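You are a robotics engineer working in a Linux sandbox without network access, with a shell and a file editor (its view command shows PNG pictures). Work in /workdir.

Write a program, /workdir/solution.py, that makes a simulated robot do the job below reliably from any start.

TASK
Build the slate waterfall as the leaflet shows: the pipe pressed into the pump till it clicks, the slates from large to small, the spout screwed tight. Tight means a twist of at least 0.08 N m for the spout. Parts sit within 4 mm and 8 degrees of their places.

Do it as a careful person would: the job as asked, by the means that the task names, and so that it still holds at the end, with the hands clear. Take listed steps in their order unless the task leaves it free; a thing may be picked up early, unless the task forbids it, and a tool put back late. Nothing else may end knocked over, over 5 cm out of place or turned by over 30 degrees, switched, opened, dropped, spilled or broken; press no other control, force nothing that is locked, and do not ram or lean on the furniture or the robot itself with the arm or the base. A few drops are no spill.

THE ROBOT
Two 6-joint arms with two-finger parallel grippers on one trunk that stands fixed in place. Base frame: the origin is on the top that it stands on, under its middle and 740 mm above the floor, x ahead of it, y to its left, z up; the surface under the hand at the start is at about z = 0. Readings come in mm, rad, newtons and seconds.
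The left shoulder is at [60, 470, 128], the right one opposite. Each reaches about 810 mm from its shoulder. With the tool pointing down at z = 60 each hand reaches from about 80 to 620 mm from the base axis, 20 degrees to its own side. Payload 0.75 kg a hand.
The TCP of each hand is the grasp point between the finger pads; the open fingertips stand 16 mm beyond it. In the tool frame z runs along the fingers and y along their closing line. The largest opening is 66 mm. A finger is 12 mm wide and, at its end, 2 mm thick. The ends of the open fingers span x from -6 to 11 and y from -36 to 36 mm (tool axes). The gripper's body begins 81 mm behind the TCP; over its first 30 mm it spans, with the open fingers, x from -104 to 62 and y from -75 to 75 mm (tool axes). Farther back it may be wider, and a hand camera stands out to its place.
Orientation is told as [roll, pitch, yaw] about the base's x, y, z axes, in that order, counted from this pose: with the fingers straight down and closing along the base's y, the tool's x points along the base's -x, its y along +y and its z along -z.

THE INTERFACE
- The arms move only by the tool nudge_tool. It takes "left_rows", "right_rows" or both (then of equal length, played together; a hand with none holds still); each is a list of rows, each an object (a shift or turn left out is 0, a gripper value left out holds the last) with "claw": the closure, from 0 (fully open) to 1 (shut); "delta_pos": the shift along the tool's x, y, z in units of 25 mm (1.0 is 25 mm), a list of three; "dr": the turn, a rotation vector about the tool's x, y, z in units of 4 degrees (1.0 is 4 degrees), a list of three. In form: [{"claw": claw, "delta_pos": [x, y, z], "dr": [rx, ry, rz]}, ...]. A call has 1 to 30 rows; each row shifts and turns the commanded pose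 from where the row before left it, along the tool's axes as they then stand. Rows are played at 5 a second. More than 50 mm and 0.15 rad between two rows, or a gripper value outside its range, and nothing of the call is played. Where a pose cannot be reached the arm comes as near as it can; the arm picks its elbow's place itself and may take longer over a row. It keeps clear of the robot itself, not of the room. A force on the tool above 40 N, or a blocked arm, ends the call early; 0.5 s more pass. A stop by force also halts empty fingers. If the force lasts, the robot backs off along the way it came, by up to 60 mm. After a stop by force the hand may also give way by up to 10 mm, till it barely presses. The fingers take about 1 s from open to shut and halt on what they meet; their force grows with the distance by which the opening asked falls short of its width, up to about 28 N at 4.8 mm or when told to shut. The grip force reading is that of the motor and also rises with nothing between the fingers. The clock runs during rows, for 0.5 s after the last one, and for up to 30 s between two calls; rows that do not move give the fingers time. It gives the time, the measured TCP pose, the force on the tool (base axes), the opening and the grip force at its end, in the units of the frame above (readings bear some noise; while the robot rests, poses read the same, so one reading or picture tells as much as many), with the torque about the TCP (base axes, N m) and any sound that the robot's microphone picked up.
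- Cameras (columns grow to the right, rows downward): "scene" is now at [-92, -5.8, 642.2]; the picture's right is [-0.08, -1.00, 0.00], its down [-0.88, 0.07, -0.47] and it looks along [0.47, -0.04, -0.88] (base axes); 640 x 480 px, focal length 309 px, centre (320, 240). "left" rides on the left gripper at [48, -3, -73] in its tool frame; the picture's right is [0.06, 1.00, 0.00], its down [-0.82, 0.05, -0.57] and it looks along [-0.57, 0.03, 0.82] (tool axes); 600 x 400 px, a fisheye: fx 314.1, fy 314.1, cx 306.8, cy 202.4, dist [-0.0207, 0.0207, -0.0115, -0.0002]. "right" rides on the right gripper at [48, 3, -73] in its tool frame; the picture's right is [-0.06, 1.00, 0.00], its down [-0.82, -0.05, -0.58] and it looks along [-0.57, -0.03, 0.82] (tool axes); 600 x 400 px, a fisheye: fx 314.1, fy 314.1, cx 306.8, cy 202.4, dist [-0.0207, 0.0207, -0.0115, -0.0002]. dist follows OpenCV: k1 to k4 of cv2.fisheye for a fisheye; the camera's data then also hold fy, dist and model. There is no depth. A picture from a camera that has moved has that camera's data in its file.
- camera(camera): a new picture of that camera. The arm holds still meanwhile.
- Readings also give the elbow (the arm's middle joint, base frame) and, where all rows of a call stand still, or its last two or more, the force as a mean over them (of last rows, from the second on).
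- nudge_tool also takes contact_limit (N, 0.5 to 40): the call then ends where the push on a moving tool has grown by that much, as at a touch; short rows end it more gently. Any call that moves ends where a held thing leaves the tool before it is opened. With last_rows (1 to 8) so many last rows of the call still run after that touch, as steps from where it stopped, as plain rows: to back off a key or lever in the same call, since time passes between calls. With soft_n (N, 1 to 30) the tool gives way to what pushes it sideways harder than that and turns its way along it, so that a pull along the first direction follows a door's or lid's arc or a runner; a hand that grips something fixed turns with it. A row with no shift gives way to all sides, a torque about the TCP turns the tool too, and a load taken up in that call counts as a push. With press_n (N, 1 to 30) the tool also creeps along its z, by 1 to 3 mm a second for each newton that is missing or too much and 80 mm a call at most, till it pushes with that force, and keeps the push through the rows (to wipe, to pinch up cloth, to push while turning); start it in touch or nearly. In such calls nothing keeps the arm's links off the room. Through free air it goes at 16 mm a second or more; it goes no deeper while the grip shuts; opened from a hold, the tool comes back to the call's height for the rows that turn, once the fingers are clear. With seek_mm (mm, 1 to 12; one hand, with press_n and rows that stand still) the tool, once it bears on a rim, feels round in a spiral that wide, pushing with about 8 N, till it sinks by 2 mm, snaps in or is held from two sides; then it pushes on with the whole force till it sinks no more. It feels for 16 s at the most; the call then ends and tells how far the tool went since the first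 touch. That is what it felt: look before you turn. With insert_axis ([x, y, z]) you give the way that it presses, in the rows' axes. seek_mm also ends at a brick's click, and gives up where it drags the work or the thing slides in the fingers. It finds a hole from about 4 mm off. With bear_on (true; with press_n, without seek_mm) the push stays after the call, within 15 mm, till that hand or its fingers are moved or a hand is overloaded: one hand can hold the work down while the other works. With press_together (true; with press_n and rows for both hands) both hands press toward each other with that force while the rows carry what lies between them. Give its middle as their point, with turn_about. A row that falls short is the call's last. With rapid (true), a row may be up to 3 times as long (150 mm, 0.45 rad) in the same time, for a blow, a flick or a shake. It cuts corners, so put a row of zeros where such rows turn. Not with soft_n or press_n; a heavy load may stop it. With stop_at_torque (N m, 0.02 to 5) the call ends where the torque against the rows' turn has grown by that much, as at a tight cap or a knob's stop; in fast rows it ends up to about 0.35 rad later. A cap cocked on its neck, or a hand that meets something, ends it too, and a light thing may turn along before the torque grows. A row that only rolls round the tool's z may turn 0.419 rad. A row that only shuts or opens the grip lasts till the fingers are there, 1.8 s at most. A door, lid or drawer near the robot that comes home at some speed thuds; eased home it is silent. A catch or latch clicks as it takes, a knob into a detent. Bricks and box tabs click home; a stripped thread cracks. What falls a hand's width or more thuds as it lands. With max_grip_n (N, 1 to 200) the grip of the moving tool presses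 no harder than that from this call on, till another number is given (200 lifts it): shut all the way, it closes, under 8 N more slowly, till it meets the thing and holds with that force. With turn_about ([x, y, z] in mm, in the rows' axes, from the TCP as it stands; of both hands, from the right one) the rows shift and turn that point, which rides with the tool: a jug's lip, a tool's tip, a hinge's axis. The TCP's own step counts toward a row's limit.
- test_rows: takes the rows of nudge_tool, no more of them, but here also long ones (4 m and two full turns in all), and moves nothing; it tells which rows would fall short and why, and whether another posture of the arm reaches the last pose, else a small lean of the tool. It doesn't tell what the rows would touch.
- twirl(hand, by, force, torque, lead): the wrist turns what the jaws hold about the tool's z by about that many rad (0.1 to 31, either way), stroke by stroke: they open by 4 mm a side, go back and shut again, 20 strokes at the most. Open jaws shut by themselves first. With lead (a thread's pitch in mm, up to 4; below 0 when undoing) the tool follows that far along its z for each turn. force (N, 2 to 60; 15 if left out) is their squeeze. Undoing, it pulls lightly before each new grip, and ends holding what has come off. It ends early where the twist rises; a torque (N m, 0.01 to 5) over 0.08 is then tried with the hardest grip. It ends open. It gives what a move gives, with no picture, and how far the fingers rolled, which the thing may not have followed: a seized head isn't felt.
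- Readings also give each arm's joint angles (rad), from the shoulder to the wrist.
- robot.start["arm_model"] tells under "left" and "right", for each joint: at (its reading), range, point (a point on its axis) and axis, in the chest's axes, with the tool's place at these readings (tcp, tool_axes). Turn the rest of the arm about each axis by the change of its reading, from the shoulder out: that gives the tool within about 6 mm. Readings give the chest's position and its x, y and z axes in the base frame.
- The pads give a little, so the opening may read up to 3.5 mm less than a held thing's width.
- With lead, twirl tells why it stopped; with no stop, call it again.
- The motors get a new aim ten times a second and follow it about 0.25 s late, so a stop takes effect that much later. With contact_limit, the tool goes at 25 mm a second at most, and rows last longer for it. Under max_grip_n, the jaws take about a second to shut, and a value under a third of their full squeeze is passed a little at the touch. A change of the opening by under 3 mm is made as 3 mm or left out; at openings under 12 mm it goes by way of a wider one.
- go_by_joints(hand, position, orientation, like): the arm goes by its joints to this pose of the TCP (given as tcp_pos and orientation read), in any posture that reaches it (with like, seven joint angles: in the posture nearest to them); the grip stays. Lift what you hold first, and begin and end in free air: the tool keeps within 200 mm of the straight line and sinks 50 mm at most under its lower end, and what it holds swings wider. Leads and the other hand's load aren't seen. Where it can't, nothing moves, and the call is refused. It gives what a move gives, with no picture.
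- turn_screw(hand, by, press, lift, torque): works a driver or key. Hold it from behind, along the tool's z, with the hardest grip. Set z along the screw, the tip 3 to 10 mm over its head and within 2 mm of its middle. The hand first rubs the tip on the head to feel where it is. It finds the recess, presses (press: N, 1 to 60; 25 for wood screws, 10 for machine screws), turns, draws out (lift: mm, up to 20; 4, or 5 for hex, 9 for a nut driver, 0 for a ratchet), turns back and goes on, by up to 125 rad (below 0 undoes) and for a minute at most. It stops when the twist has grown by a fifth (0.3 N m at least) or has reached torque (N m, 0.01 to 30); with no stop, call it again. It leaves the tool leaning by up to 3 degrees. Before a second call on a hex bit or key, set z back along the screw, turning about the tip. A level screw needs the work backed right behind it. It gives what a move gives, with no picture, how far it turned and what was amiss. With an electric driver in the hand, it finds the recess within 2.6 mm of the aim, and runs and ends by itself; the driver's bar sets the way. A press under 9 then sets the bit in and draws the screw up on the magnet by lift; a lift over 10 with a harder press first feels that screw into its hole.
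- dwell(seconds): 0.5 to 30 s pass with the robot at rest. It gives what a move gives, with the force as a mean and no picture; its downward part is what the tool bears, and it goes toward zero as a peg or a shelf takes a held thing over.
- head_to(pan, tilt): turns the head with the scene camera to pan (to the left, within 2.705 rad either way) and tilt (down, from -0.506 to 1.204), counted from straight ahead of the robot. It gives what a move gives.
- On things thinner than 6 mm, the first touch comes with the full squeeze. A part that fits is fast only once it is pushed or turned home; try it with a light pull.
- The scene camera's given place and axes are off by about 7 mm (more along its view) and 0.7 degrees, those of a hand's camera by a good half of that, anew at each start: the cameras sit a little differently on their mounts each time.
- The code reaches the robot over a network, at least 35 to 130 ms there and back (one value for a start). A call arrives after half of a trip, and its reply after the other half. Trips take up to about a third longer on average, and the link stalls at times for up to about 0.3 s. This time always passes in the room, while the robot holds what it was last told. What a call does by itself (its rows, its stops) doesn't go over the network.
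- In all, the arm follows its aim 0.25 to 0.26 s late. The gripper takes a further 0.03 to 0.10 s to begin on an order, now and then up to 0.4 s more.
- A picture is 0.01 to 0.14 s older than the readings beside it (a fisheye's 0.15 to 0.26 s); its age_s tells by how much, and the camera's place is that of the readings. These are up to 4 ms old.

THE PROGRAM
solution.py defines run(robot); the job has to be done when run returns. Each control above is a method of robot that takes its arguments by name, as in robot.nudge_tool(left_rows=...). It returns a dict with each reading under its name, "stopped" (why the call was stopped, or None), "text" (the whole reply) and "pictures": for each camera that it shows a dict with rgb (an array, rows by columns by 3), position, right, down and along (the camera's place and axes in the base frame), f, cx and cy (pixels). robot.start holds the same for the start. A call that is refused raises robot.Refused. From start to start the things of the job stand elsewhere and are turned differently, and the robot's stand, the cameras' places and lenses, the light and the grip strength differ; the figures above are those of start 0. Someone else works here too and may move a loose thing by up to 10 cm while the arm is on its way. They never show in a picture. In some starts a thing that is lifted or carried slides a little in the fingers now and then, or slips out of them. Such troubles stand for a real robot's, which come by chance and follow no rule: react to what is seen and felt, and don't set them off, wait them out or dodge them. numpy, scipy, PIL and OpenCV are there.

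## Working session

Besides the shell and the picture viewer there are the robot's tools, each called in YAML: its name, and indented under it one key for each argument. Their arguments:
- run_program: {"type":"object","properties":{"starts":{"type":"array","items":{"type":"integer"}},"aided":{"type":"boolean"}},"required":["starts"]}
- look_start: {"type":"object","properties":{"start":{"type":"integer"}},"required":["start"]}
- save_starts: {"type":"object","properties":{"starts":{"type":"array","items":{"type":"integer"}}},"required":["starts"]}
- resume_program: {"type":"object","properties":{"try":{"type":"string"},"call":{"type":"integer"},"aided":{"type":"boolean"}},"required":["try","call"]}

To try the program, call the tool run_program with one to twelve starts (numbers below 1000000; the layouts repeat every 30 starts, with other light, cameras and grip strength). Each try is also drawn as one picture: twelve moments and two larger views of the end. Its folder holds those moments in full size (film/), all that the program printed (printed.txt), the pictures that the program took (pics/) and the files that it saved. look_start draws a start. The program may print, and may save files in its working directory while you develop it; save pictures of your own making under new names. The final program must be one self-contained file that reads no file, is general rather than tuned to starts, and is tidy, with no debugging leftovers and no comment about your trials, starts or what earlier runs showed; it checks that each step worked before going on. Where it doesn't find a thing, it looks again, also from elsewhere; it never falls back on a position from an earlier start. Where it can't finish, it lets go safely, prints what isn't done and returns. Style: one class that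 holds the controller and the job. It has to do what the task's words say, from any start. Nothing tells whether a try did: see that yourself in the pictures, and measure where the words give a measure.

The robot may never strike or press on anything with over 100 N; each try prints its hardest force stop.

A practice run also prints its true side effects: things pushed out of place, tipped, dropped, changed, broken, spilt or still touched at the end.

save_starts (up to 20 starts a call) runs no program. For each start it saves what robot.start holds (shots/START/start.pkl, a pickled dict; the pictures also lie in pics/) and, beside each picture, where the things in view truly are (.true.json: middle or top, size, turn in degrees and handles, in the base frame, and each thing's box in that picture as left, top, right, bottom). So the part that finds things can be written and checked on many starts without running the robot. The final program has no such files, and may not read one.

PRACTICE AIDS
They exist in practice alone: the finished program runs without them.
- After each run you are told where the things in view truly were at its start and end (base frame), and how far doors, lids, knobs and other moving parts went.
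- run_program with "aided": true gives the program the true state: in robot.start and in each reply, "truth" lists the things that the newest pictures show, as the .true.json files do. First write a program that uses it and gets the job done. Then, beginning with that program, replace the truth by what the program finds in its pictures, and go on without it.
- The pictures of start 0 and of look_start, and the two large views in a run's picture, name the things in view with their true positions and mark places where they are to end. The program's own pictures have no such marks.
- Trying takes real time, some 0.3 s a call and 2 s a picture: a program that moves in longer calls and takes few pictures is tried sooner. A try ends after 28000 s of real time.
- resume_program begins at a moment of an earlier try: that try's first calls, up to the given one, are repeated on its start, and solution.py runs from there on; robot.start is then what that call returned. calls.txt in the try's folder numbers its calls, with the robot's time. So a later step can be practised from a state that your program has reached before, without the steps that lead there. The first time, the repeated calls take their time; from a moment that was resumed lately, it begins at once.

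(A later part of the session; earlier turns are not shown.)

```bash
cd /workdir && ls && wc -l src/*.py dev/hook.py && cat src/g_job.py
```

```text
build.sh
dev
lg
pics
runs
shots
solution.py
src
start0
view
  209 src/a_math.py
  204 src/b_edges.py
  125 src/c_parts.py
  108 src/d_find.py
   59 src/e_adjust.py
   97 src/f_space.py
  737 src/g_job.py
   91 dev/hook.py
 1630 total


# ---------------------------------------------------------------- the job
# Trouble that a step can recover from is raised as a RuntimeError.

PARKED = {hand: backward(hand, make_pose((115, side * 665, 300), tool_axes(side * 1.3)))
          for hand, side in zip(HANDS, (1, -1))}
SCENE_PANS = (-0.4, 0.05, 0.5)
CLUTTER_HEIGHT = 70
TRAVEL_HEIGHT = 100
CALIBRATION_VIEWS = ((0, 60, 330), (0, 85, 300), (-60, 65, 300), (60, 65, 300), (0, 42, 280), (-115, 70, 280),
                     (115, 70, 280), (-85, 45, 260), (85, 45, 260), (30, 40, 380), (-30, 40, 380), (0, 70, 400),
                     (0, 35, 450), (-40, 50, 330), (40, 50, 330), (160, 65, 280))


class Builder:
    """Drives the two arms and builds the waterfall."""

    def __init__(self, robot):
        self.robot = robot
        self.random = np.random.default_rng(0)
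        self.arms = {hand: Record(calibration=np.zeros(len(CALIBRATION_SPREAD)), sightings=[], held=None, parked=False)
                     for hand in HANDS}
        self.note(robot.start)
        for hand, arm in self.arms.items():
            arm.aim = arm.q
            arm.mount = inverse(forward(hand, arm.q)) @ make_view(robot.start["pictures"][hand]).pose
        self.leaflets, self.hints, self.refuted, self.loose, self.built = [], [], [], [], []
        self.basin = self.sighted_by = self.overview = None

    # ------------------------------------------------------------ readings and moves

    def note(self, reply):
        for hand, arm in self.arms.items():
            axes = Rotation.from_euler("xyz", reply[f"{hand}_orientation"]).as_matrix() @ TOOL_DOWN
            coarse = np.delete(reply[f"{hand}_joint angles"], 2) * JOINT_SIGN[hand]
            fine = backward(hand, make_pose(reply[f"{hand}_tcp_pos"], axes))
            arm.q = fine if fine is not None and np.abs(fine - coarse).max() < 0.01 else coarse
            arm.opening, arm.force = reply[f"{hand}_grip_width"], np.array(reply[f"{hand}_contact_force"])
        return reply

    def tool(self, hand):
        return make_pose(*true_tool(hand, self.arms[hand].q, self.arms[hand].calibration))

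    def joints_for(self, hand, pose):
        """The motor readings that truly put the tool at this pose, or None if the arm can't take it."""
        calibration = self.arms[hand].calibration
        q = backward(hand, inverse(base_error(hand, calibration)) @ pose)
        if q is None:
            return None
        q = q - joint_errors(q - calibration[:6], calibration)
        return q if self.allowed(q) else None

    @staticmethod
    def allowed(q):
        return bool(((q > JOINT_LOW + 0.05) & (q < JOINT_HIGH - 0.05)).all() and (q[..., 4] > 0.22).all())

    def play(self, hand, path, **options):
        """Sends the arm through a list of joint vectors, one for each row."""
        arm = self.arms[hand]
        poses = [forward(hand, q) for q in [arm.aim, *path]]
        rows = [{"delta_pos": (step[:3, 3] / 25).tolist(), "dr": (to_rotvec(step[:3, :3]) / math.radians(4)).tolist()}
                for step in (inverse(before) @ after for before, after in zip(poses, poses[1:]))]
        arm.parked = False
        for first in range(0, len(rows), 30):
            reply = self.note(self.robot.nudge_tool(**{f"{hand}_rows": rows[first:first + 30]}, **options))
            if reply["stopped"]:
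                arm.aim = arm.q
                raise RuntimeError(f"the {hand} arm was stopped: {reply['stopped']}")
        arm.aim = path[-1]
        return reply

    def sweep(self, hand, corners, pace=1.0):
        """Moves smoothly through joint vectors, straight from one to the next, and comes to rest."""
        corners = np.array([self.arms[hand].aim, *corners])
        fine = np.vstack([np.linspace(a, b, 12)[1:] for a, b in zip(corners, corners[1:])])
        fine = np.vstack([corners[:1], fine])
        tcp, axes = chain(hand, fine)[2:]
        effort = np.maximum(norm(np.diff(tcp, axis=0)) / 44, norm(to_rotvec(axes[1:] @ axes[:-1].transpose(0, 2, 1))) / 0.135)
        along = np.r_[0, np.cumsum(effort + 1e-6)] / pace
        speeds = np.minimum(1, 0.35 * np.arange(1, math.ceil(along[-1]) + 4))
        speeds = np.minimum(speeds, speeds[::-1])
        marks = np.r_[np.cumsum(speeds) / speeds.sum(), 1] * along[-1]
        self.play(hand, np.stack([np.interp(marks, along, joint) for joint in fine.T], 1))

    def sag(self, hand, q):
        """How far the commands have to lead for the arm's weight."""
        return np.array([0, -3e-5 * norm(chain(hand, q)[2][:2] - SHOULDER[hand][:2]), 0, 0, 0, 0])

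    def rezero(self, hand):
        """Sets the commanded pose anew, since rows only tell steps from it."""
        aim = self.arms[hand].aim
        pose = forward(hand, aim)
        orientation = Rotation.from_matrix(pose[:3, :3] @ TOOL_DOWN).as_euler("xyz")
        try:
            self.note(self.robot.go_by_joints(hand=hand, position=pose[:3, 3].tolist(), orientation=orientation.tolist(),
                                              like=np.insert(aim * JOINT_SIGN[hand], 2, 0).tolist()))
        except self.robot.Refused as refusal:
            raise RuntimeError(f"the {hand} arm can't stay there: {refusal}") from None

    def set_opening(self, hand, opening, **options):
        row = {"claw": float(np.clip(1 - opening / FULL_OPENING, 0, 1))}
        self.note(self.robot.nudge_tool(**{f"{hand}_rows": [row, row]}, **options))

    def slide(self, hand, pose, pace=0.6):
        """Moves the tool along a straight line."""
        start = self.tool(hand)
        swivel = to_rotvec(pose[:3, :3] @ start[:3, :3].T)
        count = int(norm(pose[:3, 3] - start[:3, 3]) // 15) + 1
        path = [self.joints_for(hand, make_pose(start[:3, 3] + share * (pose - start)[:3, 3],
                                                from_rotvec(share * swivel) @ start[:3, :3]))
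                for share in np.arange(1, count + 1) / count]
        if any(q is None for q in path):
            raise RuntimeError(f"the {hand} arm can't reach along its line")
        self.sweep(hand, [q + self.sag(hand, q) for q in path], pace)

    def steer(self, hand, pose, point=(0, 0, 0)):
        """One small, exact step that brings `point` of the tool to where it is in `pose`. The first three
        joints are led by as much as friction held them back when they last moved the same way."""
        arm, wanted = self.arms[hand], self.joints_for(hand, pose)
        if wanted is None:
            raise RuntimeError(f"the {hand} arm can't reach its goal")

        def place(q):
            tcp, axes = true_tool(hand, q, arm.calibration)
            return tcp + axes @ np.asarray(point, float)

        lag = arm.aim - arm.q
        goal = wanted - np.r_[0, 0, 0, lag[3:]]
        slopes = (place(goal + 1e-4 * np.eye(6)[:3]) - place(goal)).T * 1e4
        goal[:3] += np.linalg.solve(slopes, apply(pose, point) - place(goal))
        if abs(goal[1] - arm.q[1]) < 2.5e-3:
            radial = turn(2, arm.q[0])[:, 0] @ slopes
            goal[2] += (goal[1] - arm.q[1]) * np.clip(radial[1] / radial[2], -1.5, 1.5)
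            goal[1] = arm.q[1]
        way = (goal - arm.q)[:3] / (6e-4, 2.5e-3, 1e-3)
        resting = np.clip(lag[:3], *np.sort([0.75 * arm.lead_down + 0.25 * arm.lead_up,
                                             0.25 * arm.lead_down + 0.75 * arm.lead_up], axis=0))
        lead = np.where(way > 1, arm.lead_up, np.where(way < -1, arm.lead_down, resting))
        self.play(hand, [np.r_[goal[:3] + lead, wanted[3:]]])
        lag = (arm.aim - arm.q)[:3]
        arm.lead_up, arm.lead_down = np.where(way > 1, lag, arm.lead_up), np.where(way < -1, lag, arm.lead_down)
        return place(arm.q) - apply(pose, point)

    def begin_steering(self, hand):
        arm = self.arms[hand]
        self.rezero(hand)
        arm.lead_up, arm.lead_down = np.array([5e-3, -3e-3, 3e-3]), np.array([-5e-3, 1.67 * self.sag(hand, arm.q)[1], -3e-3])

    # ------------------------------------------------------------ free space

    def obstacles(self, without=()):
        things = [thing for thing in [*self.leaflets, *self.loose, *self.built] if not any(thing is x for x in without)]
        return FIXTURES + [box for thing in things for box in boxes_of(thing, any(thing is x for x in self.loose))]

    def clearance(self, hand, path, boxes, balls, floor=-100.0):
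        """For each joint vector, how far the arm keeps from the boxes and above the floor."""
        path = np.atleast_2d(path)
        centres, radii = arm_balls(hand, path + joint_errors(path, self.arms[hand].calibration), balls)
        return np.minimum(gaps(centres, radii, boxes), centres[..., 2] - radii - floor).min(1)

    def balls(self, hand):
        arm = self.arms[hand]
        return np.vstack([hand_balls(arm.opening)] + ([balls_of(arm.held.kind, arm.held.pose)] if arm.held else []))

    def route(self, hand, goal):
        """Joint vectors to pass on the way to the goal, well clear of everything; None if there is no such way."""
        start, boxes, balls = self.arms[hand].q, self.obstacles(), self.balls(hand)
        ends = self.clearance(hand, [start, goal], boxes, balls, CLUTTER_HEIGHT)
        if ends[1] < 8:
            return None
        for attempt in range(80):
            middles = [start + (goal - start) * share for share in ([], [0.5], [0.15, 0.85])[min(attempt, 2 - attempt % 2)]]
            lift = self.random.uniform(0, 0.6) * np.array([0, -1, 0, 0, 0.6, 0])
            corners = np.array([start, *(q + lift + self.random.normal(size=6) * attempt / 250 for q in middles), goal])
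            if not self.allowed(corners[1:]):
                continue
            path = np.vstack([np.linspace(a, b, int(np.abs(b - a).max() / 0.05) + 3) for a, b in zip(corners, corners[1:])])
            along = np.r_[0, np.cumsum(norm(np.diff(chain(hand, path)[2], axis=0)))]
            needed = np.minimum(np.minimum(ends[0] - 3 + 0.15 * along, ends[1] - 3 + 0.15 * (along[-1] - along)), 28)
            if (self.clearance(hand, path, boxes, balls, CLUTTER_HEIGHT) >= needed).all():
                return corners[1:]
        return None

    def travel(self, hand, goal):
        """Takes the arm to these joint angles, the other one being parked. Tells whether there was a way."""
        if goal is None:
            return False
        corners = self.route(hand, goal)
        if corners is None:
            return False
        if goal is not PARKED[hand]:
            self.park(OTHER[hand])
        self.sweep(hand, [q + self.sag(hand, q) for q in corners], 0.75 if self.arms[hand].held else 1.0)
        if np.abs(self.arms[hand].q - goal).max() > 0.05:
            self.rezero(hand)
        return True

    def park(self, hand):
        if not self.arms[hand].parked:
            if not self.travel(hand, PARKED[hand]):
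                raise RuntimeError(f"the {hand} arm finds no way to its rest")
            self.arms[hand].parked = True

    # ------------------------------------------------------------ pictures

    def picture(self, hand):
        arm = self.arms[hand]
        view = make_view(self.robot.camera(camera=hand)["pictures"][hand])
        view.hand, view.q, view.mount = hand, arm.q, arm.mount
        view.pose = true_mount(arm.mount, arm.calibration)
        for side in (1, -1):
            hide(view, (FINGER_CORNERS + (0, arm.opening / 2, 0)) * (1, side, 1), 3 if arm.sightings else 15)
        view.pose = self.tool(hand) @ view.pose
        hide_robot(view, self.arms)
        return view

    def look(self, hand, point, options):
        """A picture of a point from the first of the options (azimuth from the arm's own direction and
        elevation in degrees, distance) that the arm can take; None if it can take none."""
        arm = self.arms[hand]
        eye = true_mount(arm.mount, arm.calibration)[:3, 3]
        outward = math.atan2(*(point - SHOULDER[hand])[1::-1])
        for azimuth, elevation, distance in options:
            heading, slope = outward + math.radians(azimuth), math.radians(elevation)
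            axes = tool_axes(heading, math.radians(65) - slope)
            sight = turn(2, heading) @ (math.cos(slope), 0, -math.sin(slope))
            q = self.joints_for(hand, make_pose(point - distance * sight - axes @ eye, axes))
            if q is not None and self.clearance(hand, q, self.obstacles(), self.balls(hand), CLUTTER_HEIGHT)[0] > 22 \
                    and self.travel(hand, q):
                if arm.held is None and arm.opening < FULL_OPENING - 4:
                    self.set_opening(hand, FULL_OPENING)
                self.note(self.robot.dwell(seconds=0.5))
                return self.picture(hand)
        return None

    def look_down(self, hand, point, distance):
        options = [(azimuth, elevation, distance + extra) for elevation in (70, 60, 80, 50, 42) for extra in (0, 50, 110)
                   for azimuth in (0, 50, -50, 100, -100, 150, -150)]
        return self.look(hand, point, options)

    def look_aslant(self, hand, point, distance, side):
        return self.look(hand, point, [(side * azimuth, elevation, distance + extra) for extra in (0, 40, 90)
                                       for elevation in (50, 42, 60, 35) for azimuth in (45, 65, 30, 90, 15, 120)])

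    def screens(self, thing):
        return self.obstacles(without=[thing])[len(FIXTURES):]

    # ------------------------------------------------------------ finding things

    def survey(self):
        """Takes stock of the table with the scene camera."""
        for hand in HANDS:
            self.park(hand)
        views = []
        for pan in SCENE_PANS:
            self.note(self.robot.head_to(pan=pan, tilt=1.0))
            self.note(self.robot.dwell(seconds=0.5))
            views.append(make_view(self.robot.camera(camera="scene")["pictures"]["scene"]))
            hide_robot(views[-1], self.arms)
        self.overview = views[1]
        if not self.leaflets:
            for hint in sorted(gather(views, "leaflet", [(430, -1100), (620, 600)]), key=lambda hint: -hint.score):
                if hint.score > 0.3 and all(apart(hint, other) > 400 for other in self.leaflets):
                    self.leaflets.append(hint)
        self.add_hints(views, [kind for kind in KIT if self.wanted(kind)])

    def wanted(self, kind):
        return KIT[kind] - sum(thing.kind == kind for thing in self.built)

    def add_hints(self, views, kinds, corners=TABLE):
        for view in views:
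            for leaflet in self.leaflets:
                hide(view, apply(leaflet.pose, LEAFLET_CORNERS), 1)
        for kind in kinds:
            for hint in gather(views, kind, corners):
                if all(old.kind != kind or apart(hint, old) > 20 or hint.score > old.score + 0.1 for old in self.refuted):
< truncated lines 298-469 >
...ing, pose, grip), pose))
        return min(options, key=lambda option: option[0])

    def crowding(self, thing, pose, grip):
        """A cost for things of any kind that show where the fingers would come down."""
        view = getattr(thing, "view", None)
        if view is None or HOLDS[thing.kind].tip > 60 or thing.kind == "deck":
            return 0.0
        if not hasattr(view, "clutter"):
            view.clutter = clutter(view)
        spots = np.array([(x, side * (grip.opening / 2 + y), 10) for x in (-8, 2, 12) for y in (0, 6, 12) for side in (1, -1)])
        return 10 * sample(view.clutter, pixels(view, apply(pose @ grip.pose, spots) * (1, 1, 0) + 5 * UP)).mean()

    def best_place(self, hand, step, grip):
        """The cheapest (cost, stance) for setting a part in its place with this grip."""
        if step.kind == "spout" and grip.lean != 0:
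            return math.inf, None
        below = [thing for thing in self.built if thing.kind not in ("basin", "pipe", "cup")]
        boxes = self.obstacles(without=below + ([self.part("pipe")] if step.kind == "spout" else []))
        return min(((self.access(hand, step.kind, pose, grip, self.hover_height(step), boxes), pose)
                    for pose in stances(step.kind, self.goal(step))), key=lambda option: option[0])

    @staticmethod
    def hover_height(step):
        return max(step.entry + 28, TRAVEL_HEIGHT + 20 * (step.kind == "cup"))

    def goal(self, step):
        """Where a part is to end: over the middle of its guide, and turned with the basin."""
        base = self.part("deck").pose if step.guide == "deck" else self.basin.pose
        goal = upright(*base[:2, 3], 0, yaw_of(base)) @ step.place
        if step.guide == "pump":
            pump = self.part("pump").pose
            goal = upright(*apply(pump, 34 * UP)[:2], goal[2, 3], yaw_of(pump))
        return self.on_pipe(goal) if step.guide == "pipe" else goal

    def on_pipe(self, pose):
        """The pose, shifted sideways onto the pipe's axis."""
        pipe = self.part("pipe").pose
        along = np.clip((pose[2, 3] + 5 - pipe[2, 3]) / pipe[2, 2], 0, 158)
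        return make_pose(np.r_[apply(pipe, along * UP)[:2], pose[2, 3]], pose[:3, :3])

    @staticmethod
    def grips(kind):
        hold = HOLDS[kind]
        return [make_grip(kind, heading, lean) for heading in hold.widths for lean in hold.leans]

    def cheapest(self, kind, pick, place):
        """The best hand and grip, given what the pick and the placing cost with each; None if none will do."""
        best = None
        for hand in HANDS:
            for grip in self.grips(kind):
                bias = abs(grip.lean - HOLDS[kind].leans[0]) / 40 + 0.3 * (hand != self.sighted_by)
                pick_cost, start = pick(hand, grip)
                if pick_cost + bias < (best.cost if best else math.inf):
                    place_cost, end = place(hand, grip)
                    if pick_cost + place_cost + bias < (best.cost if best else math.inf):
                        best = Record(cost=pick_cost + place_cost + bias, hand=hand, grip=grip, start=start, end=end)
        return best

    def plan_direct(self, thing, step):
        return self.cheapest(thing.kind, lambda hand, grip: self.best_pick(hand, thing, grip),
                             lambda hand, grip: self.best_place(hand, step, grip))

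    def plan_relay(self, thing, step):
        """A move to a free spot on the table from which the thing can be taken to its place."""
        shape, boxes = SHAPES[thing.kind], self.obstacles(without=[thing])
        radius = math.hypot(*shape.size[:2]) / 2
        spots = table_grid(25, [(75, -325), (450, 326)])
        room = gaps(spots + 12 * UP, radius, boxes + [make_box(self.basin.pose, SHAPES["basin"].size)])
        reach = np.max([norm(spots[:, :2] - SHOULDER[hand][:2]) for hand in HANDS], axis=0)
        merit = np.where(room > 20, np.minimum(room, 70) - 0.3 * reach, -math.inf)
        best = None
        for _ in range(6):
            spot = spots[merit.argmax()]
            if merit.max() == -math.inf:
                break
            merit[norm(spots - spot) < 70] = -math.inf
            for yaw in (0,) if shape.round else np.radians([0, 45, 90, 135]):
                there = Record(kind=thing.kind, pose=upright(*spot, yaw))
                first = self.cheapest(thing.kind, lambda hand, grip: self.best_pick(hand, thing, grip),
                                      lambda hand, grip: self.best_pick(hand, there, grip))
                second = first and self.plan_direct(there, step)
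                if second and (best is None or first.cost + second.cost < best.cost):
                    best, best.cost = first, first.cost + second.cost
            if best and best.cost < 6:
                break
        return best

    # ------------------------------------------------------------ handling

    def pick(self, thing, plan):
        hand, grip, shape = plan.hand, plan.grip, SHAPES[thing.kind]
        arm, stance = self.arms[hand], inverse(thing.pose) @ plan.start
        if not self.travel(hand, self.joints_for(hand, shifted(plan.start @ grip.pose, (TRAVEL_HEIGHT - plan.start[2, 3]) * UP))):
            raise RuntimeError(f"the {hand} arm finds no way to the {thing.kind}")
        self.slide(hand, shifted(plan.start @ grip.pose, 52 * UP))
        self.begin_steering(hand)
        view = self.picture(hand)
        spread = [3, 3, 1.5, 0, 0, 0 if shape.round else 0.05]
        result = fit([thing.view, view], shape, thing.pose, spread, (6, 4, 3, 2, 2), self.screens(thing))
        if result.matches[1].agree.sum() < 0.35 * len(result.matches[1].agree):
            raise RuntimeError(f"the {thing.kind} isn't where it was")
        thing.pose = result.pose
        start = thing.pose @ stance
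        self.set_opening(hand, grip.opening)
        for rise in (40, 30, 22, 15, 9, 4, 0):
            self.steer(hand, shifted(start @ grip.pose, rise * UP), (2.5, 0, 11))
        self.set_opening(hand, 0, max_grip_n=HOLDS[thing.kind].squeeze)
        self.note(self.robot.dwell(seconds=0.7))
        if not grip.width - 7 < arm.opening < grip.width + 4:
            raise RuntimeError(f"the fingers didn't get the {thing.kind}")
        held = inverse(self.tool(hand)) @ start
        held[1, 3] = 0
        arm.held = Record(kind=thing.kind, pose=held, width=arm.opening, grip=grip)
        self.forget(thing)
        self.slide(hand, shifted(self.tool(hand), (TRAVEL_HEIGHT - start[2, 3]) * UP))
        self.check_hold(hand)

    def check_hold(self, hand):
        """Sees that the part is still in the fingers, and how it lies there."""
        arm = self.arms[hand]
        held, shape = arm.held, SHAPES.get(f"held {arm.held.kind}", SHAPES[arm.held.kind])
        if arm.opening < held.width - 5:
            raise RuntimeError(f"the {held.kind} has slipped out of the fingers")
        self.note(self.robot.dwell(seconds=0.5))
        view = self.picture(hand)
        view.pose = true_mount(arm.mount, arm.calibration)
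        spread = [1.5, 1.5, 1.5, 0.03, 0.03, 0 if shape.round else 0.05]
        result = fit([view], shape, held.pose, spread, (10, 7, 5, 3, 2, 2))
        if result.support > 0.4:
            held.pose = result.pose
        return view

    def check_guide(self, hand, view, guide):
        """Corrects the pose of what the held part is to go on or into, if enough of it shows past that part."""
        held, shape = self.arms[hand].held, SHAPES[guide.kind]
        view.pose = self.tool(hand) @ view.pose
        screens = self.screens(guide) + boxes_of(Record(kind=held.kind, pose=self.tool(hand) @ held.pose))
        result = fit([view], shape, guide.pose, [1, 1, 0.5, 0, 0, 0 if shape.round else 0.01], (6, 4, 3, 2, 2), screens)
        if len(result.matches[0].agree) > 25 and result.support > 0.55:
            guide.pose = result.pose

    def lower(self, hand, course, heights):
        """Lowers the held part through these heights along `course`, which gives its pose at each,
        till it bears on something. Returns the height that it has reached."""
        arm, least = self.arms[hand], math.inf
        for height in heights:
            miss = self.steer(hand, course(height) @ inverse(arm.held.pose), arm.held.pose[:3, 3])
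            least = min(least + 0.5, arm.force[2])
            if miss[2] > 2.5 and arm.force[2] > least + 5:
                break
        return (self.tool(hand) @ arm.held.pose)[2, 3]

    def let_go(self, hand, top):
        """Opens the fingers a little and draws the hand straight up, till it is as if the part stood at `top`."""
        arm = self.arms[hand]
        thing = Record(kind=arm.held.kind, pose=self.tool(hand) @ arm.held.pose, score=2.0, support=0.0)
        self.set_opening(hand, arm.held.width + 16)
        arm.held = None
        self.slide(hand, shifted(self.tool(hand), (top - thing.pose[2, 3]) * UP))
        return thing

    def carry(self, hand, pose):
        arm = self.arms[hand]
        if not self.travel(hand, self.joints_for(hand, pose @ inverse(arm.held.pose))):
            raise RuntimeError(f"the {hand} arm finds no way with the {arm.held.kind}")
        self.begin_steering(hand)
        return self.check_hold(hand)

    def put_down(self, hand, pose):
        """Sets the held part on the table, where it becomes a loose thing."""
        def course(height):
            return shifted(pose, height * UP)

        self.carry(hand, course(TRAVEL_HEIGHT))
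        self.slide(hand, course(30) @ inverse(self.arms[hand].held.pose))
        self.lower(hand, course, [20, 12, 6, 2, -1, -4])
        thing = self.let_go(hand, TRAVEL_HEIGHT)
        thing.pose = upright(*thing.pose[:2, 3], 0, yaw_of(thing.pose))
        self.hints.append(thing)
        self.sort_hints()

    def place(self, hand, step):
        def course(height):
            pose = shifted(goal, (height - goal[2, 3]) * UP)
            return self.on_pipe(pose) if step.guide == "pipe" else pose

        arm, top = self.arms[hand], self.hover_height(step)
        goal = self.best_place(hand, step, arm.held.grip)[1]
        seat = goal[2, 3]
        view = self.carry(hand, course(top))
        if top > step.entry + 45:
            self.slide(hand, course(step.entry + 32) @ inverse(arm.held.pose))
            view = self.check_hold(hand)
        self.check_guide(hand, view, self.part(step.guide))
        goal = min(stances(step.kind, self.goal(step)), key=lambda pose: abs(wrap(yaw_of(pose) - yaw_of(goal))))
        heights = np.r_[step.entry + np.array([20, 14, 9, 5, 2]), np.arange(step.entry - 1, seat + 3, -5), seat + 1, seat - 2, seat - 5]
        height = self.lower(hand, course, heights)
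        if height > seat + 2.5 or step.kind == "pipe":
            down = self.tool(hand)[:3, :3].T @ -UP
            self.note(self.robot.nudge_tool(**{f"{hand}_rows": [{}] * 3}, press_n=28 if step.kind == "pipe" else 5,
                                            seek_mm=4, insert_axis=down.tolist()))
            arm.aim = arm.q + self.sag(hand, arm.q)
            self.rezero(hand)
        if step.kind == "spout":
            self.note(self.robot.twirl(hand=hand, by=31, force=15, torque=0.12, lead=1.5))
            arm.aim = arm.q + self.sag(hand, arm.q)
        self.built.append(self.let_go(hand, top))
        self.sort_hints()

    def recover(self):
        """Brings the hands straight up into free air. A part that has left the fingers is looked for below them."""
        for hand, arm in self.arms.items():
            if arm.held and arm.opening < arm.held.width - 5:
                spot = (self.tool(hand) @ arm.held.pose)[:2, 3]
                self.hints.append(Record(kind=arm.held.kind, pose=upright(*spot), score=3.0))
                self.sort_hints()
                arm.held = None
            if not arm.parked:
                if arm.held is None:
                    self.set_opening(hand, arm.opening + 12)
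                for _ in range(8):
                    if self.clearance(hand, arm.q, self.obstacles()[len(FIXTURES):], self.balls(hand), CLUTTER_HEIGHT)[0] < 12:
                        self.slide(hand, shifted(self.tool(hand), 30 * UP))
                self.rezero(hand)

    def fetch(self, step):
        """Takes the step's part in a hand that can place it, by way of a spot on the table if need be."""
        for _ in range(5):
            thing = self.find(step.kind)
            plan = self.plan_direct(thing, step)
            direct = plan is not None and plan.cost < 7
            if not direct:
                relay = self.plan_relay(thing, step)
                direct = plan is not None and (relay is None or plan.cost < relay.cost + 2)
                plan = plan if direct else relay
            if plan is None:
                raise RuntimeError(f"no hand can take the {step.kind} to its place")
            if direct and self.sighted_by != plan.hand:
                self.inspect(plan.hand)
            if thing.view.hand != plan.hand and not self.confirm(plan.hand, thing):
                continue
            plan.start = self.best_pick(plan.hand, thing, plan.grip)[1]
            self.pick(thing, plan)
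            if direct:
                return plan.hand
            self.put_down(plan.hand, plan.end)
        raise RuntimeError(f"the {step.kind} can't be brought to a hand")

    def fault(self, step, thing):
        """What is amiss with a part that has just been set in its place, or None."""
        if thing.support < 0.45:
            return f"the {step.kind} isn't seen in its place"
        miss = min((inverse(goal) @ thing.pose for goal in stances(step.kind, self.goal(step))),
                   key=lambda pose: abs(yaw_of(pose)))
        if norm(miss[:2, 3]) > 3.5 or miss[2, 3] > 3 or abs(yaw_of(miss)) > 0.09 and not SHAPES[step.kind].round:
            return f"the {step.kind} sits off its place"
        return None

    def install(self, step):
        """Does one step of the leaflet and sees that it has worked; after trouble it tries again."""
        for attempt in range(6):
            try:
                hand = next((hand for hand in HANDS if self.arms[hand].held), None) or self.fetch(step)
                self.place(hand, step)
                self.inspect(hand)
                fault = self.fault(step, self.built[-1])
                if fault is None:
                    return
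                raise SystemError(fault)
            except RuntimeError:
                if attempt == 5:
                    raise
                self.recover()

    def build(self):
        self.survey()
        self.basin = next(thing for thing in self.loose if thing.kind == "basin")
        self.built.append(self.basin)
        self.forget(self.basin, ["basin"])
        self.inspect(self.nearer_hand(self.basin.pose[:3, 3]))
        for step in STEPS:
            self.install(step)
        for hand in HANDS:
            self.park(hand)


def run(robot):
    Builder(robot).build()
```

```bash
cd /workdir && cat src/a_math.py src/c_parts.py
```

```text
"""Builds the slate waterfall: pump, jacket, pipe, deck, cups, slates with spacers, spout."""
import math
from types import SimpleNamespace as Record

import cv2
import numpy as np
from scipy.spatial.transform import Rotation

# ---------------------------------------------------------------- poses and the arms' kinematics
# Lengths are in mm, angles in rad. A pose is a 4 x 4 matrix. Joint vectors leave out the
# dummy joint and count about the same axes on both arms.

HANDS = ("left", "right")
OTHER = {"left": "right", "right": "left"}
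UP = np.array([0.0, 0.0, 1.0])
TOOL_DOWN = np.diag([-1.0, 1.0, -1.0])
SHOULDER = {"left": np.array([60.0, 470.0, 128.0]), "right": np.array([60.0, -470.0, 128.0])}
JOINT_SIGN = {"left": np.array([-1, 1, 1, -1, 1, -1]), "right": np.ones(6)}
JOINT_LOW = np.array([-3.054, -1.815, 0.30, -3.054, -1.832, -3.054])
JOINT_HIGH = np.array([3.054, 1.221, 3.106, 3.054, 2.199, 3.054])
UPPER_ARM = np.array([59.5, 0.0, 300.0])
FOREARM = 300.0
HAND_LENGTH = 199.8
FULL_OPENING = 66.0


def turn(axis, angle):
    """Rotation matrix about a base axis (0, 1, 2); an array of angles gives a stack of them."""
    angle = np.asarray(angle, float)
    out = np.zeros(angle.shape + (3, 3))
    i, j = (axis + 1) % 3, (axis + 2) % 3
    out[..., axis, axis] = 1
    out[..., i, i] = out[..., j, j] = np.cos(angle)
    out[..., j, i] = np.sin(angle)
    out[..., i, j] = -out[..., j, i]
    return out


def from_rotvec(vector):
    return Rotation.from_rotvec(vector).as_matrix()


def to_rotvec(matrix):
    return Rotation.from_matrix(matrix).as_rotvec()


def wrap(angle, period=2 * math.pi):
    return (angle + period / 2) % period - period / 2


def norm(vectors):
    return np.linalg.norm(vectors, axis=-1)


def make_pose(position=(0, 0, 0), rotation=np.eye(3)):
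    pose = np.eye(4)
    pose[:3, :3], pose[:3, 3] = rotation, position
    return pose


def upright(x, y, z=0.0, yaw=0.0):
    return make_pose((x, y, z), turn(2, yaw))


def inverse(pose):
    return make_pose(-pose[:3, :3].T @ pose[:3, 3], pose[:3, :3].T)


def apply(pose, points):
    return np.asarray(points, float) @ pose[:3, :3].T + pose[:3, 3]


def shifted(pose, step):
    return make_pose(pose[:3, 3] + step, pose[:3, :3])


def yaw_of(pose):
    return math.atan2(pose[1, 0], pose[0, 0])


def tilt_of(pose):
    return math.acos(min(1.0, abs(pose[2, 2])))


def tool_axes(heading, lean=0.0, roll=0.0):
    """Fingers down, the camera looking toward `heading`; `lean` swings the fingertips that way."""
    return turn(2, heading) @ turn(1, -lean) @ turn(0, roll) @ TOOL_DOWN


def facing(direction):
    """Axes whose z points along `direction`."""
    return turn(2, math.atan2(direction[1], direction[0])) @ turn(1, math.atan2(norm(direction[:2]), direction[2]))


def chain(hand, q):
    """Elbow, wrist, TCP and tool axes for joint angles q (one vector or a stack)."""
    q = np.asarray(q, float)
    upper = turn(2, q[..., 0]) @ turn(1, q[..., 1])
    fore = upper @ turn(1, q[..., 2])
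    axes = fore @ turn(2, q[..., 3]) @ turn(1, q[..., 4]) @ turn(2, q[..., 5])
    elbow = SHOULDER[hand] + upper @ UPPER_ARM
    wrist = elbow + FOREARM * fore[..., 2]
    return elbow, wrist, wrist + HAND_LENGTH * axes[..., 2], axes


def forward(hand, q):
    return make_pose(*chain(hand, q)[2:])


def backward(hand, pose, flipped=False):
    """Joint angles with the elbow up that give this pose, or None beyond the reach."""
    wrist = pose[:3, 3] - HAND_LENGTH * pose[:3, 2] - SHOULDER[hand]
    upper, span = norm(UPPER_ARM), norm(wrist)
    if not 40 < span < upper + FOREARM:
        return None
    slope = math.atan2(norm(wrist[:2]), wrist[2])
    shoulder = slope - math.acos((upper ** 2 + span ** 2 - FOREARM ** 2) / (2 * upper * span))
    shoulder -= math.atan2(UPPER_ARM[0], UPPER_ARM[2])
    fore = slope + math.acos((FOREARM ** 2 + span ** 2 - upper ** 2) / (2 * FOREARM * span))
    waist = math.atan2(wrist[1], wrist[0])
    rest = (turn(2, waist) @ turn(1, fore)).T @ pose[:3, :3]
    roll, bend = math.atan2(rest[1, 2], rest[0, 2]), math.acos(np.clip(rest[2, 2], -1, 1))
    spin = math.atan2(rest[2, 1], -rest[2, 0])
    if flipped:
        roll, bend, spin = wrap(roll + math.pi), -bend, wrap(spin + math.pi)
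    return np.array([waist, shoulder, fore - shoulder, roll, bend, spin])


# An arm's calibration: joint offsets, the camera's shift and turn on its mount, the base's shift
# and tilt, and the sag of shoulder and elbow at full stretch. These are their expected sizes.
CALIBRATION_SPREAD = np.r_[np.radians([1.0, 0.6, 0.6, 2.5, 2.0, 2.5]), [3.5] * 3, np.radians([0.4] * 3),
                           [2.5, 2.5, 1.5], np.radians([0.12, 0.12]), np.radians([0.3, 0.3])]


def joint_errors(q, calibration):
    errors = np.zeros_like(q) + calibration[:6]
    fore = np.sin(q[..., 1] + q[..., 2])
    errors[..., 1] += calibration[17] * (np.sin(q[..., 1] + 0.2) + fore) / 2
    errors[..., 2] += calibration[18] * fore
    return errors


def base_error(hand, calibration):
    tilt = turn(0, calibration[15]) @ turn(1, calibration[16])
    return make_pose(SHOULDER[hand] - tilt @ SHOULDER[hand] + calibration[12:15], tilt)


def true_tool(hand, q, calibration):
    """Where the TCP and the tool axes truly are when the motors read q."""
    base = base_error(hand, calibration)
    tcp, axes = chain(hand, q + joint_errors(q, calibration))[2:]
    return apply(base, tcp), base[:3, :3] @ axes


def true_mount(mount, calibration):
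    return make_pose(mount[:3, 3] + calibration[6:9], from_rotvec(calibration[9:12]) @ mount[:3, :3])


# ---------------------------------------------------------------- cameras

def project(lens, points):
    """Pixels of points given in the camera's frame."""
    x, y, z = np.moveaxis(points, -1, 0)
    if lens.dist is None:
        scale = 1 / np.maximum(z, 1e-3)
    else:
        radius = np.hypot(x, y) + 1e-9
        angle = np.minimum(np.arctan2(radius, z), 1.45)
        scale = angle * np.polyval(np.r_[lens.dist[::-1], 1], angle ** 2) / radius
    return np.stack([lens.cx + lens.fx * scale * x, lens.cy + lens.fy * scale * y], -1)


def pixels(view, points):
    return project(view.lens, (np.asarray(points, float) - view.pose[:3, 3]) @ view.pose[:3, :3])


def sample(image, uv):
    """Interpolated values of an image at pixels uv (any shape), zero outside of it."""
    flat = np.asarray(uv, np.float32).reshape(-1, 2)
    padded = np.zeros((-(-max(len(flat), 1) // 512) * 512, 2), np.float32)
    padded[:len(flat)] = flat
    values = cv2.remap(image, padded.reshape(-1, 512, 2), None, cv2.INTER_LINEAR)
    return values.reshape((-1,) + image.shape[2:])[:len(flat)].reshape(uv.shape[:-1] + image.shape[2:])


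def blur(image, sigma):
    return cv2.GaussianBlur(image, (0, 0), sigma)


def tones(rgb):
    """Log brightness, redness and blueness."""
    red, green, blue = np.moveaxis(np.log(rgb.astype(np.float32) + 12), -1, 0)
    return np.stack([(red + green + blue) / 3, red - green, blue - green], -1)


def make_view(picture):
    lens = Record(fx=picture["f"], fy=picture.get("fy", picture["f"]), cx=picture["cx"], cy=picture["cy"],
                  dist=np.array(picture["dist"]) if picture.get("dist") is not None else None)
    axes = from_rotvec(to_rotvec(np.array([picture["right"], picture["down"], picture["along"]]).T))
    rgb = blur(np.asarray(picture["rgb"], np.float32), 0.7)
    free = np.zeros(rgb.shape[:2], np.float32)
    free[3:-3, 3:-3] = 1
    if lens.dist is not None:
        rows, columns = np.indices(free.shape)
        free[np.hypot(columns - lens.cx, rows - lens.cy) > 1.02 * lens.fx] = 0
    return Record(lens=lens, pose=make_pose(picture["position"], axes), rgb=rgb, tones=tones(rgb), free=free,
                  hand=None, q=None, fields={})


# ---------------------------------------------------------------- the kit
# A part's frame has its origin under its middle and x along its length.

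def level(outline, z):
    return np.c_[outline, np.broadcast_to(z, len(outline))]


def make_shape(size, colour, patch, edges, profile=(), middle=None, tint=None, matt=True, shade=(-2, 2), details=()):
    """`colour` is the part's redness and blueness beside the table's, and `shade` the range of its brightness.
    `patch` holds points of that colour; the fringe round the part holds points that lack it.
    `details` are edges that show only from close by."""
    outline = circle(size[0] + 16, count=12) if profile else loop(rectangle(size[0] + 14, size[1] + 14), 0)[::4, :2]
    return Record(size=size, colours=np.float32(colour).reshape(-1, 2), shade=shade, patch=patch, edges=np.vstack(edges),
                  fringe=level(outline, patch[:, 2].mean()), profile=profile, round=bool(profile), matt=matt,
                  middle=size[2] if middle is None else middle, tint=None if tint is None else np.array(tint),
                  details=details)


def frame_points(length, width, z):
    return loop(rectangle(length, width), z)[::3, :3]


def make_slate(length, width, colour):
    patch = level(np.vstack([oval(length * share, width * share)[::6] for share in (0.5, 0.8)]), 10)
    return make_shape((length, width, 10), colour, patch,
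                      [loop(oval(length - 1.5, width - 1), 9.5, rough=0.8), hole(circle(13.6), 9.3)], shade=(-1.1, 0.6))


def make_pipe(lowest, foot):
    """The pipe as it shows above the height `lowest`."""
    joints = np.linspace(lowest, 146, 5)
    return make_shape((12, 12, 158), (0.23, -0.53), level(np.zeros((12, 2)), np.linspace(65, 150, 12)),
                      [loop(circle(7), 157.7, rough=0.4), *foot], middle=150, matt=False,
                      profile=[(6, low, 6, high) for low, high in zip(joints, joints[1:])] + [(4, 149, 4, 157)])


def make_leaflet():
    """Its origin is the middle of the sheet's foot; the sheet leans back toward x."""
    edges = loop(rectangle(303, 426) + (151.5, 0), 0, rough=2.5)
    edges[:, :12] = (edges[:, :12].reshape(-1, 4, 3) @ LEAFLET_TILT.T * [[1], [1], [1], [0]]).reshape(-1, 12)
    patch, fringe = ((frame_points(303 + extra, 426 + extra, 0) + (151.5, 0, 0)) @ LEAFLET_TILT.T for extra in (-14, 40))
    shape = make_shape((100, 100, 263), (-0.18, 0.23), patch, [edges], middle=0, shade=(0.25, 2))
    shape.fringe = fringe
    return shape


LEAFLET_TILT = turn(1, math.radians(-60))
LEAFLET_CORNERS = np.array([(x, y, z) for x, z in ((8, 15), (152, 263), (152, 0)) for y in (-215, 215)])
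SLATES = ("largest slate", "large slate", "middle slate", "small slate", "smallest slate")
SLATE_COLOURS = ((-0.26, 0.32), (-0.14, 0.34), (-0.28, 0.22), (-0.2, 0.26), (-0.24, 0.32))
CUP_HOLES = ((78, 46), (-78, -46))
DECK_DOTS = [(x, y) for x in range(-90, 91, 20) for y in range(-60, 61, 20)
             if norm(np.array([(0, 0), *CUP_HOLES]) - (x, y)).min() > 25]
SHAPES = {
    "leaflet": make_leaflet(),
    "basin": make_shape((220, 160, 56), (-0.7, 0.28), frame_points(205, 145, 50),
                        [box_edges(220, 160, 56), hole(rectangle(210, 150), 56)], tint=(-1, 0.6, 0.4)),
    "pump": make_shape((40, 32, 34), (-0.18, 0.23), frame_points(30, 22, 34),
                       [box_edges(40, 32, 34), hole(circle(12), 34)], shade=(-1.6, 0.3)),
    "jacket": make_shape((58, 50, 26), (-0.76, 0.6), frame_points(50, 42, 26),
                         [box_edges(58, 50, 26), hole(rectangle(42, 34), 26)]),
    "pipe": make_pipe(30, []),
    "held pipe": make_pipe(1, [loop(circle(11.5), 0, -1)]),
    "stand": make_shape((44, 44, 30), (-0.16, 0.14), frame_points(32, 32, 30), [box_edges(44, 44, 30)], matt=False),
    "deck": make_shape((208, 148, 21), (-0.16, 0.14), np.vstack([frame_points(90, 70, 6), frame_points(192, 132, 6)]),
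                       [loop(rectangle(208, 148), 6), loop(circle(27.2), 21.2), hole(circle(13.3), 21.4),
                        *(hole(circle(35, centre), 6) for centre in CUP_HOLES)], middle=6, shade=(-0.4, 0.9),
                       details=[hole(circle(4, dot), 6)[::3] for dot in DECK_DOTS]),
    "cup": make_shape((38, 38, 66), (-0.58, -0.8), level(circle(14, count=12), 52),
                      [loop(circle(38), 38), loop(circle(38), 29.5, -1, rough=0.5), loop(circle(28), 0, -1, rough=1.0)],
                      [(14, 0, 17, 29), (19, 30, 19, 37)], middle=37, matt=False),
    "spacer": make_shape((24, 24, 14), [(0.36, -0.22), (0.24, -0.45)], np.vstack([level(circle(19, count=8), z) for z in (8, 14)]),
                         [loop(circle(23.8), 14), hole(circle(14.4), 14), loop(circle(24), 0, -1, rough=0.7)],
                         [(12, 0, 12, 14)]),
    "spout": make_shape((25, 25, 29), (0.14, -0.55), level(circle(16, count=12), 13),
                        [loop(circle(14), 29), hole(circle(7.5), 29), loop(circle(25), 11.5, rough=0.4),
                         loop(circle(25), 0, -1, rough=0.7)], [(12.5, 0, 12.5, 11.5)], middle=20, matt=False),
    **{name: make_slate(124 - 18 * rank, 56 - 4 * rank, SLATE_COLOURS[rank]) for rank, name in enumerate(SLATES)},
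}


KIT = {"basin": 1, "pump": 1, "jacket": 1, "pipe": 1, "deck": 1, "cup": 2, "spacer": 4, "spout": 1,
       **{name: 1 for name in SLATES}}


def make_step(kind, z, entry, guide, xy=(0, 0), yaw=0):
    """A part's place in the basin's frame, the height at which it meets its guide, and that guide."""
    return Record(kind=kind, place=upright(*xy, z, math.radians(yaw)), entry=entry, guide=guide)


PIPE_FOOT = 26
PIPE_TOP = PIPE_FOOT + 158
STEPS = [make_step("pump", 6, 12, "basin"), make_step("jacket", 12, 40, "pump"), make_step("pipe", PIPE_FOOT, 40, "pump"),
         make_step("deck", 46, PIPE_TOP, "pipe"), *(make_step("cup", 23, 52, "deck", xy) for xy in CUP_HOLES),
         *(step for rank, yaw in enumerate((0, 60, 120, 20, 90)) for step in (
             make_step(SLATES[rank], 67 + 24 * rank, PIPE_TOP, "pipe", yaw=yaw),
             make_step("spacer" if rank < 4 else "spout", 77 + 24 * rank, PIPE_TOP, "pipe")))]


def make_hold(tip, depth, widths, squeeze=200, leans=(24, 30, 18, 10, 0, -12, -24)):
    """How a part is gripped: the fingertips' height above its foot, how far up the pads its axis crosses
    them, its width for each heading of the hand (degrees from its length), the force, and the hand's leans."""
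    return Record(tip=tip, depth=depth, widths=widths, squeeze=squeeze, leans=leans)


HOLDS = {"pump": make_hold(14, 9, {0: 32, 90: 40}), "jacket": make_hold(7, 9, {0: 50}, squeeze=9),
         "pipe": make_hold(31, 12, {0: 12}), "deck": make_hold(7.5, 6, {heading: 28 for heading in range(0, 180, 15)}),
         "cup": make_hold(31, 3.5, {0: 38}, squeeze=12), "spacer": make_hold(2.5, 6, {0: 24}),
         "spout": make_hold(3, 4.5, {0: 25}),
         **{name: make_hold(1.5, 4.5, {0: SHAPES[name].size[1]}) for name in SLATES}}


def make_grip(kind, heading, lean):
    """One way to hold a part; its pose is the tool's in the part's frame."""
    hold, slant = HOLDS[kind], math.radians(lean)
    axes = tool_axes(math.radians(heading), slant)
    height = hold.tip + hold.depth * math.cos(slant) + max(5.5 * math.sin(slant), -3.5 * math.sin(slant))
    return Record(pose=make_pose(height * UP - axes @ (2.5, 0, 16 - hold.depth), axes), lean=lean,
                  width=hold.widths[heading], opening=min(hold.widths[heading] + 16, FULL_OPENING))


def stances(kind, pose):
    """The poses in which a part looks the same."""
    count = 24 if SHAPES[kind].round else 2
    return [pose @ upright(0, 0, 0, 2 * math.pi * k / count) for k in range(count)]
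```

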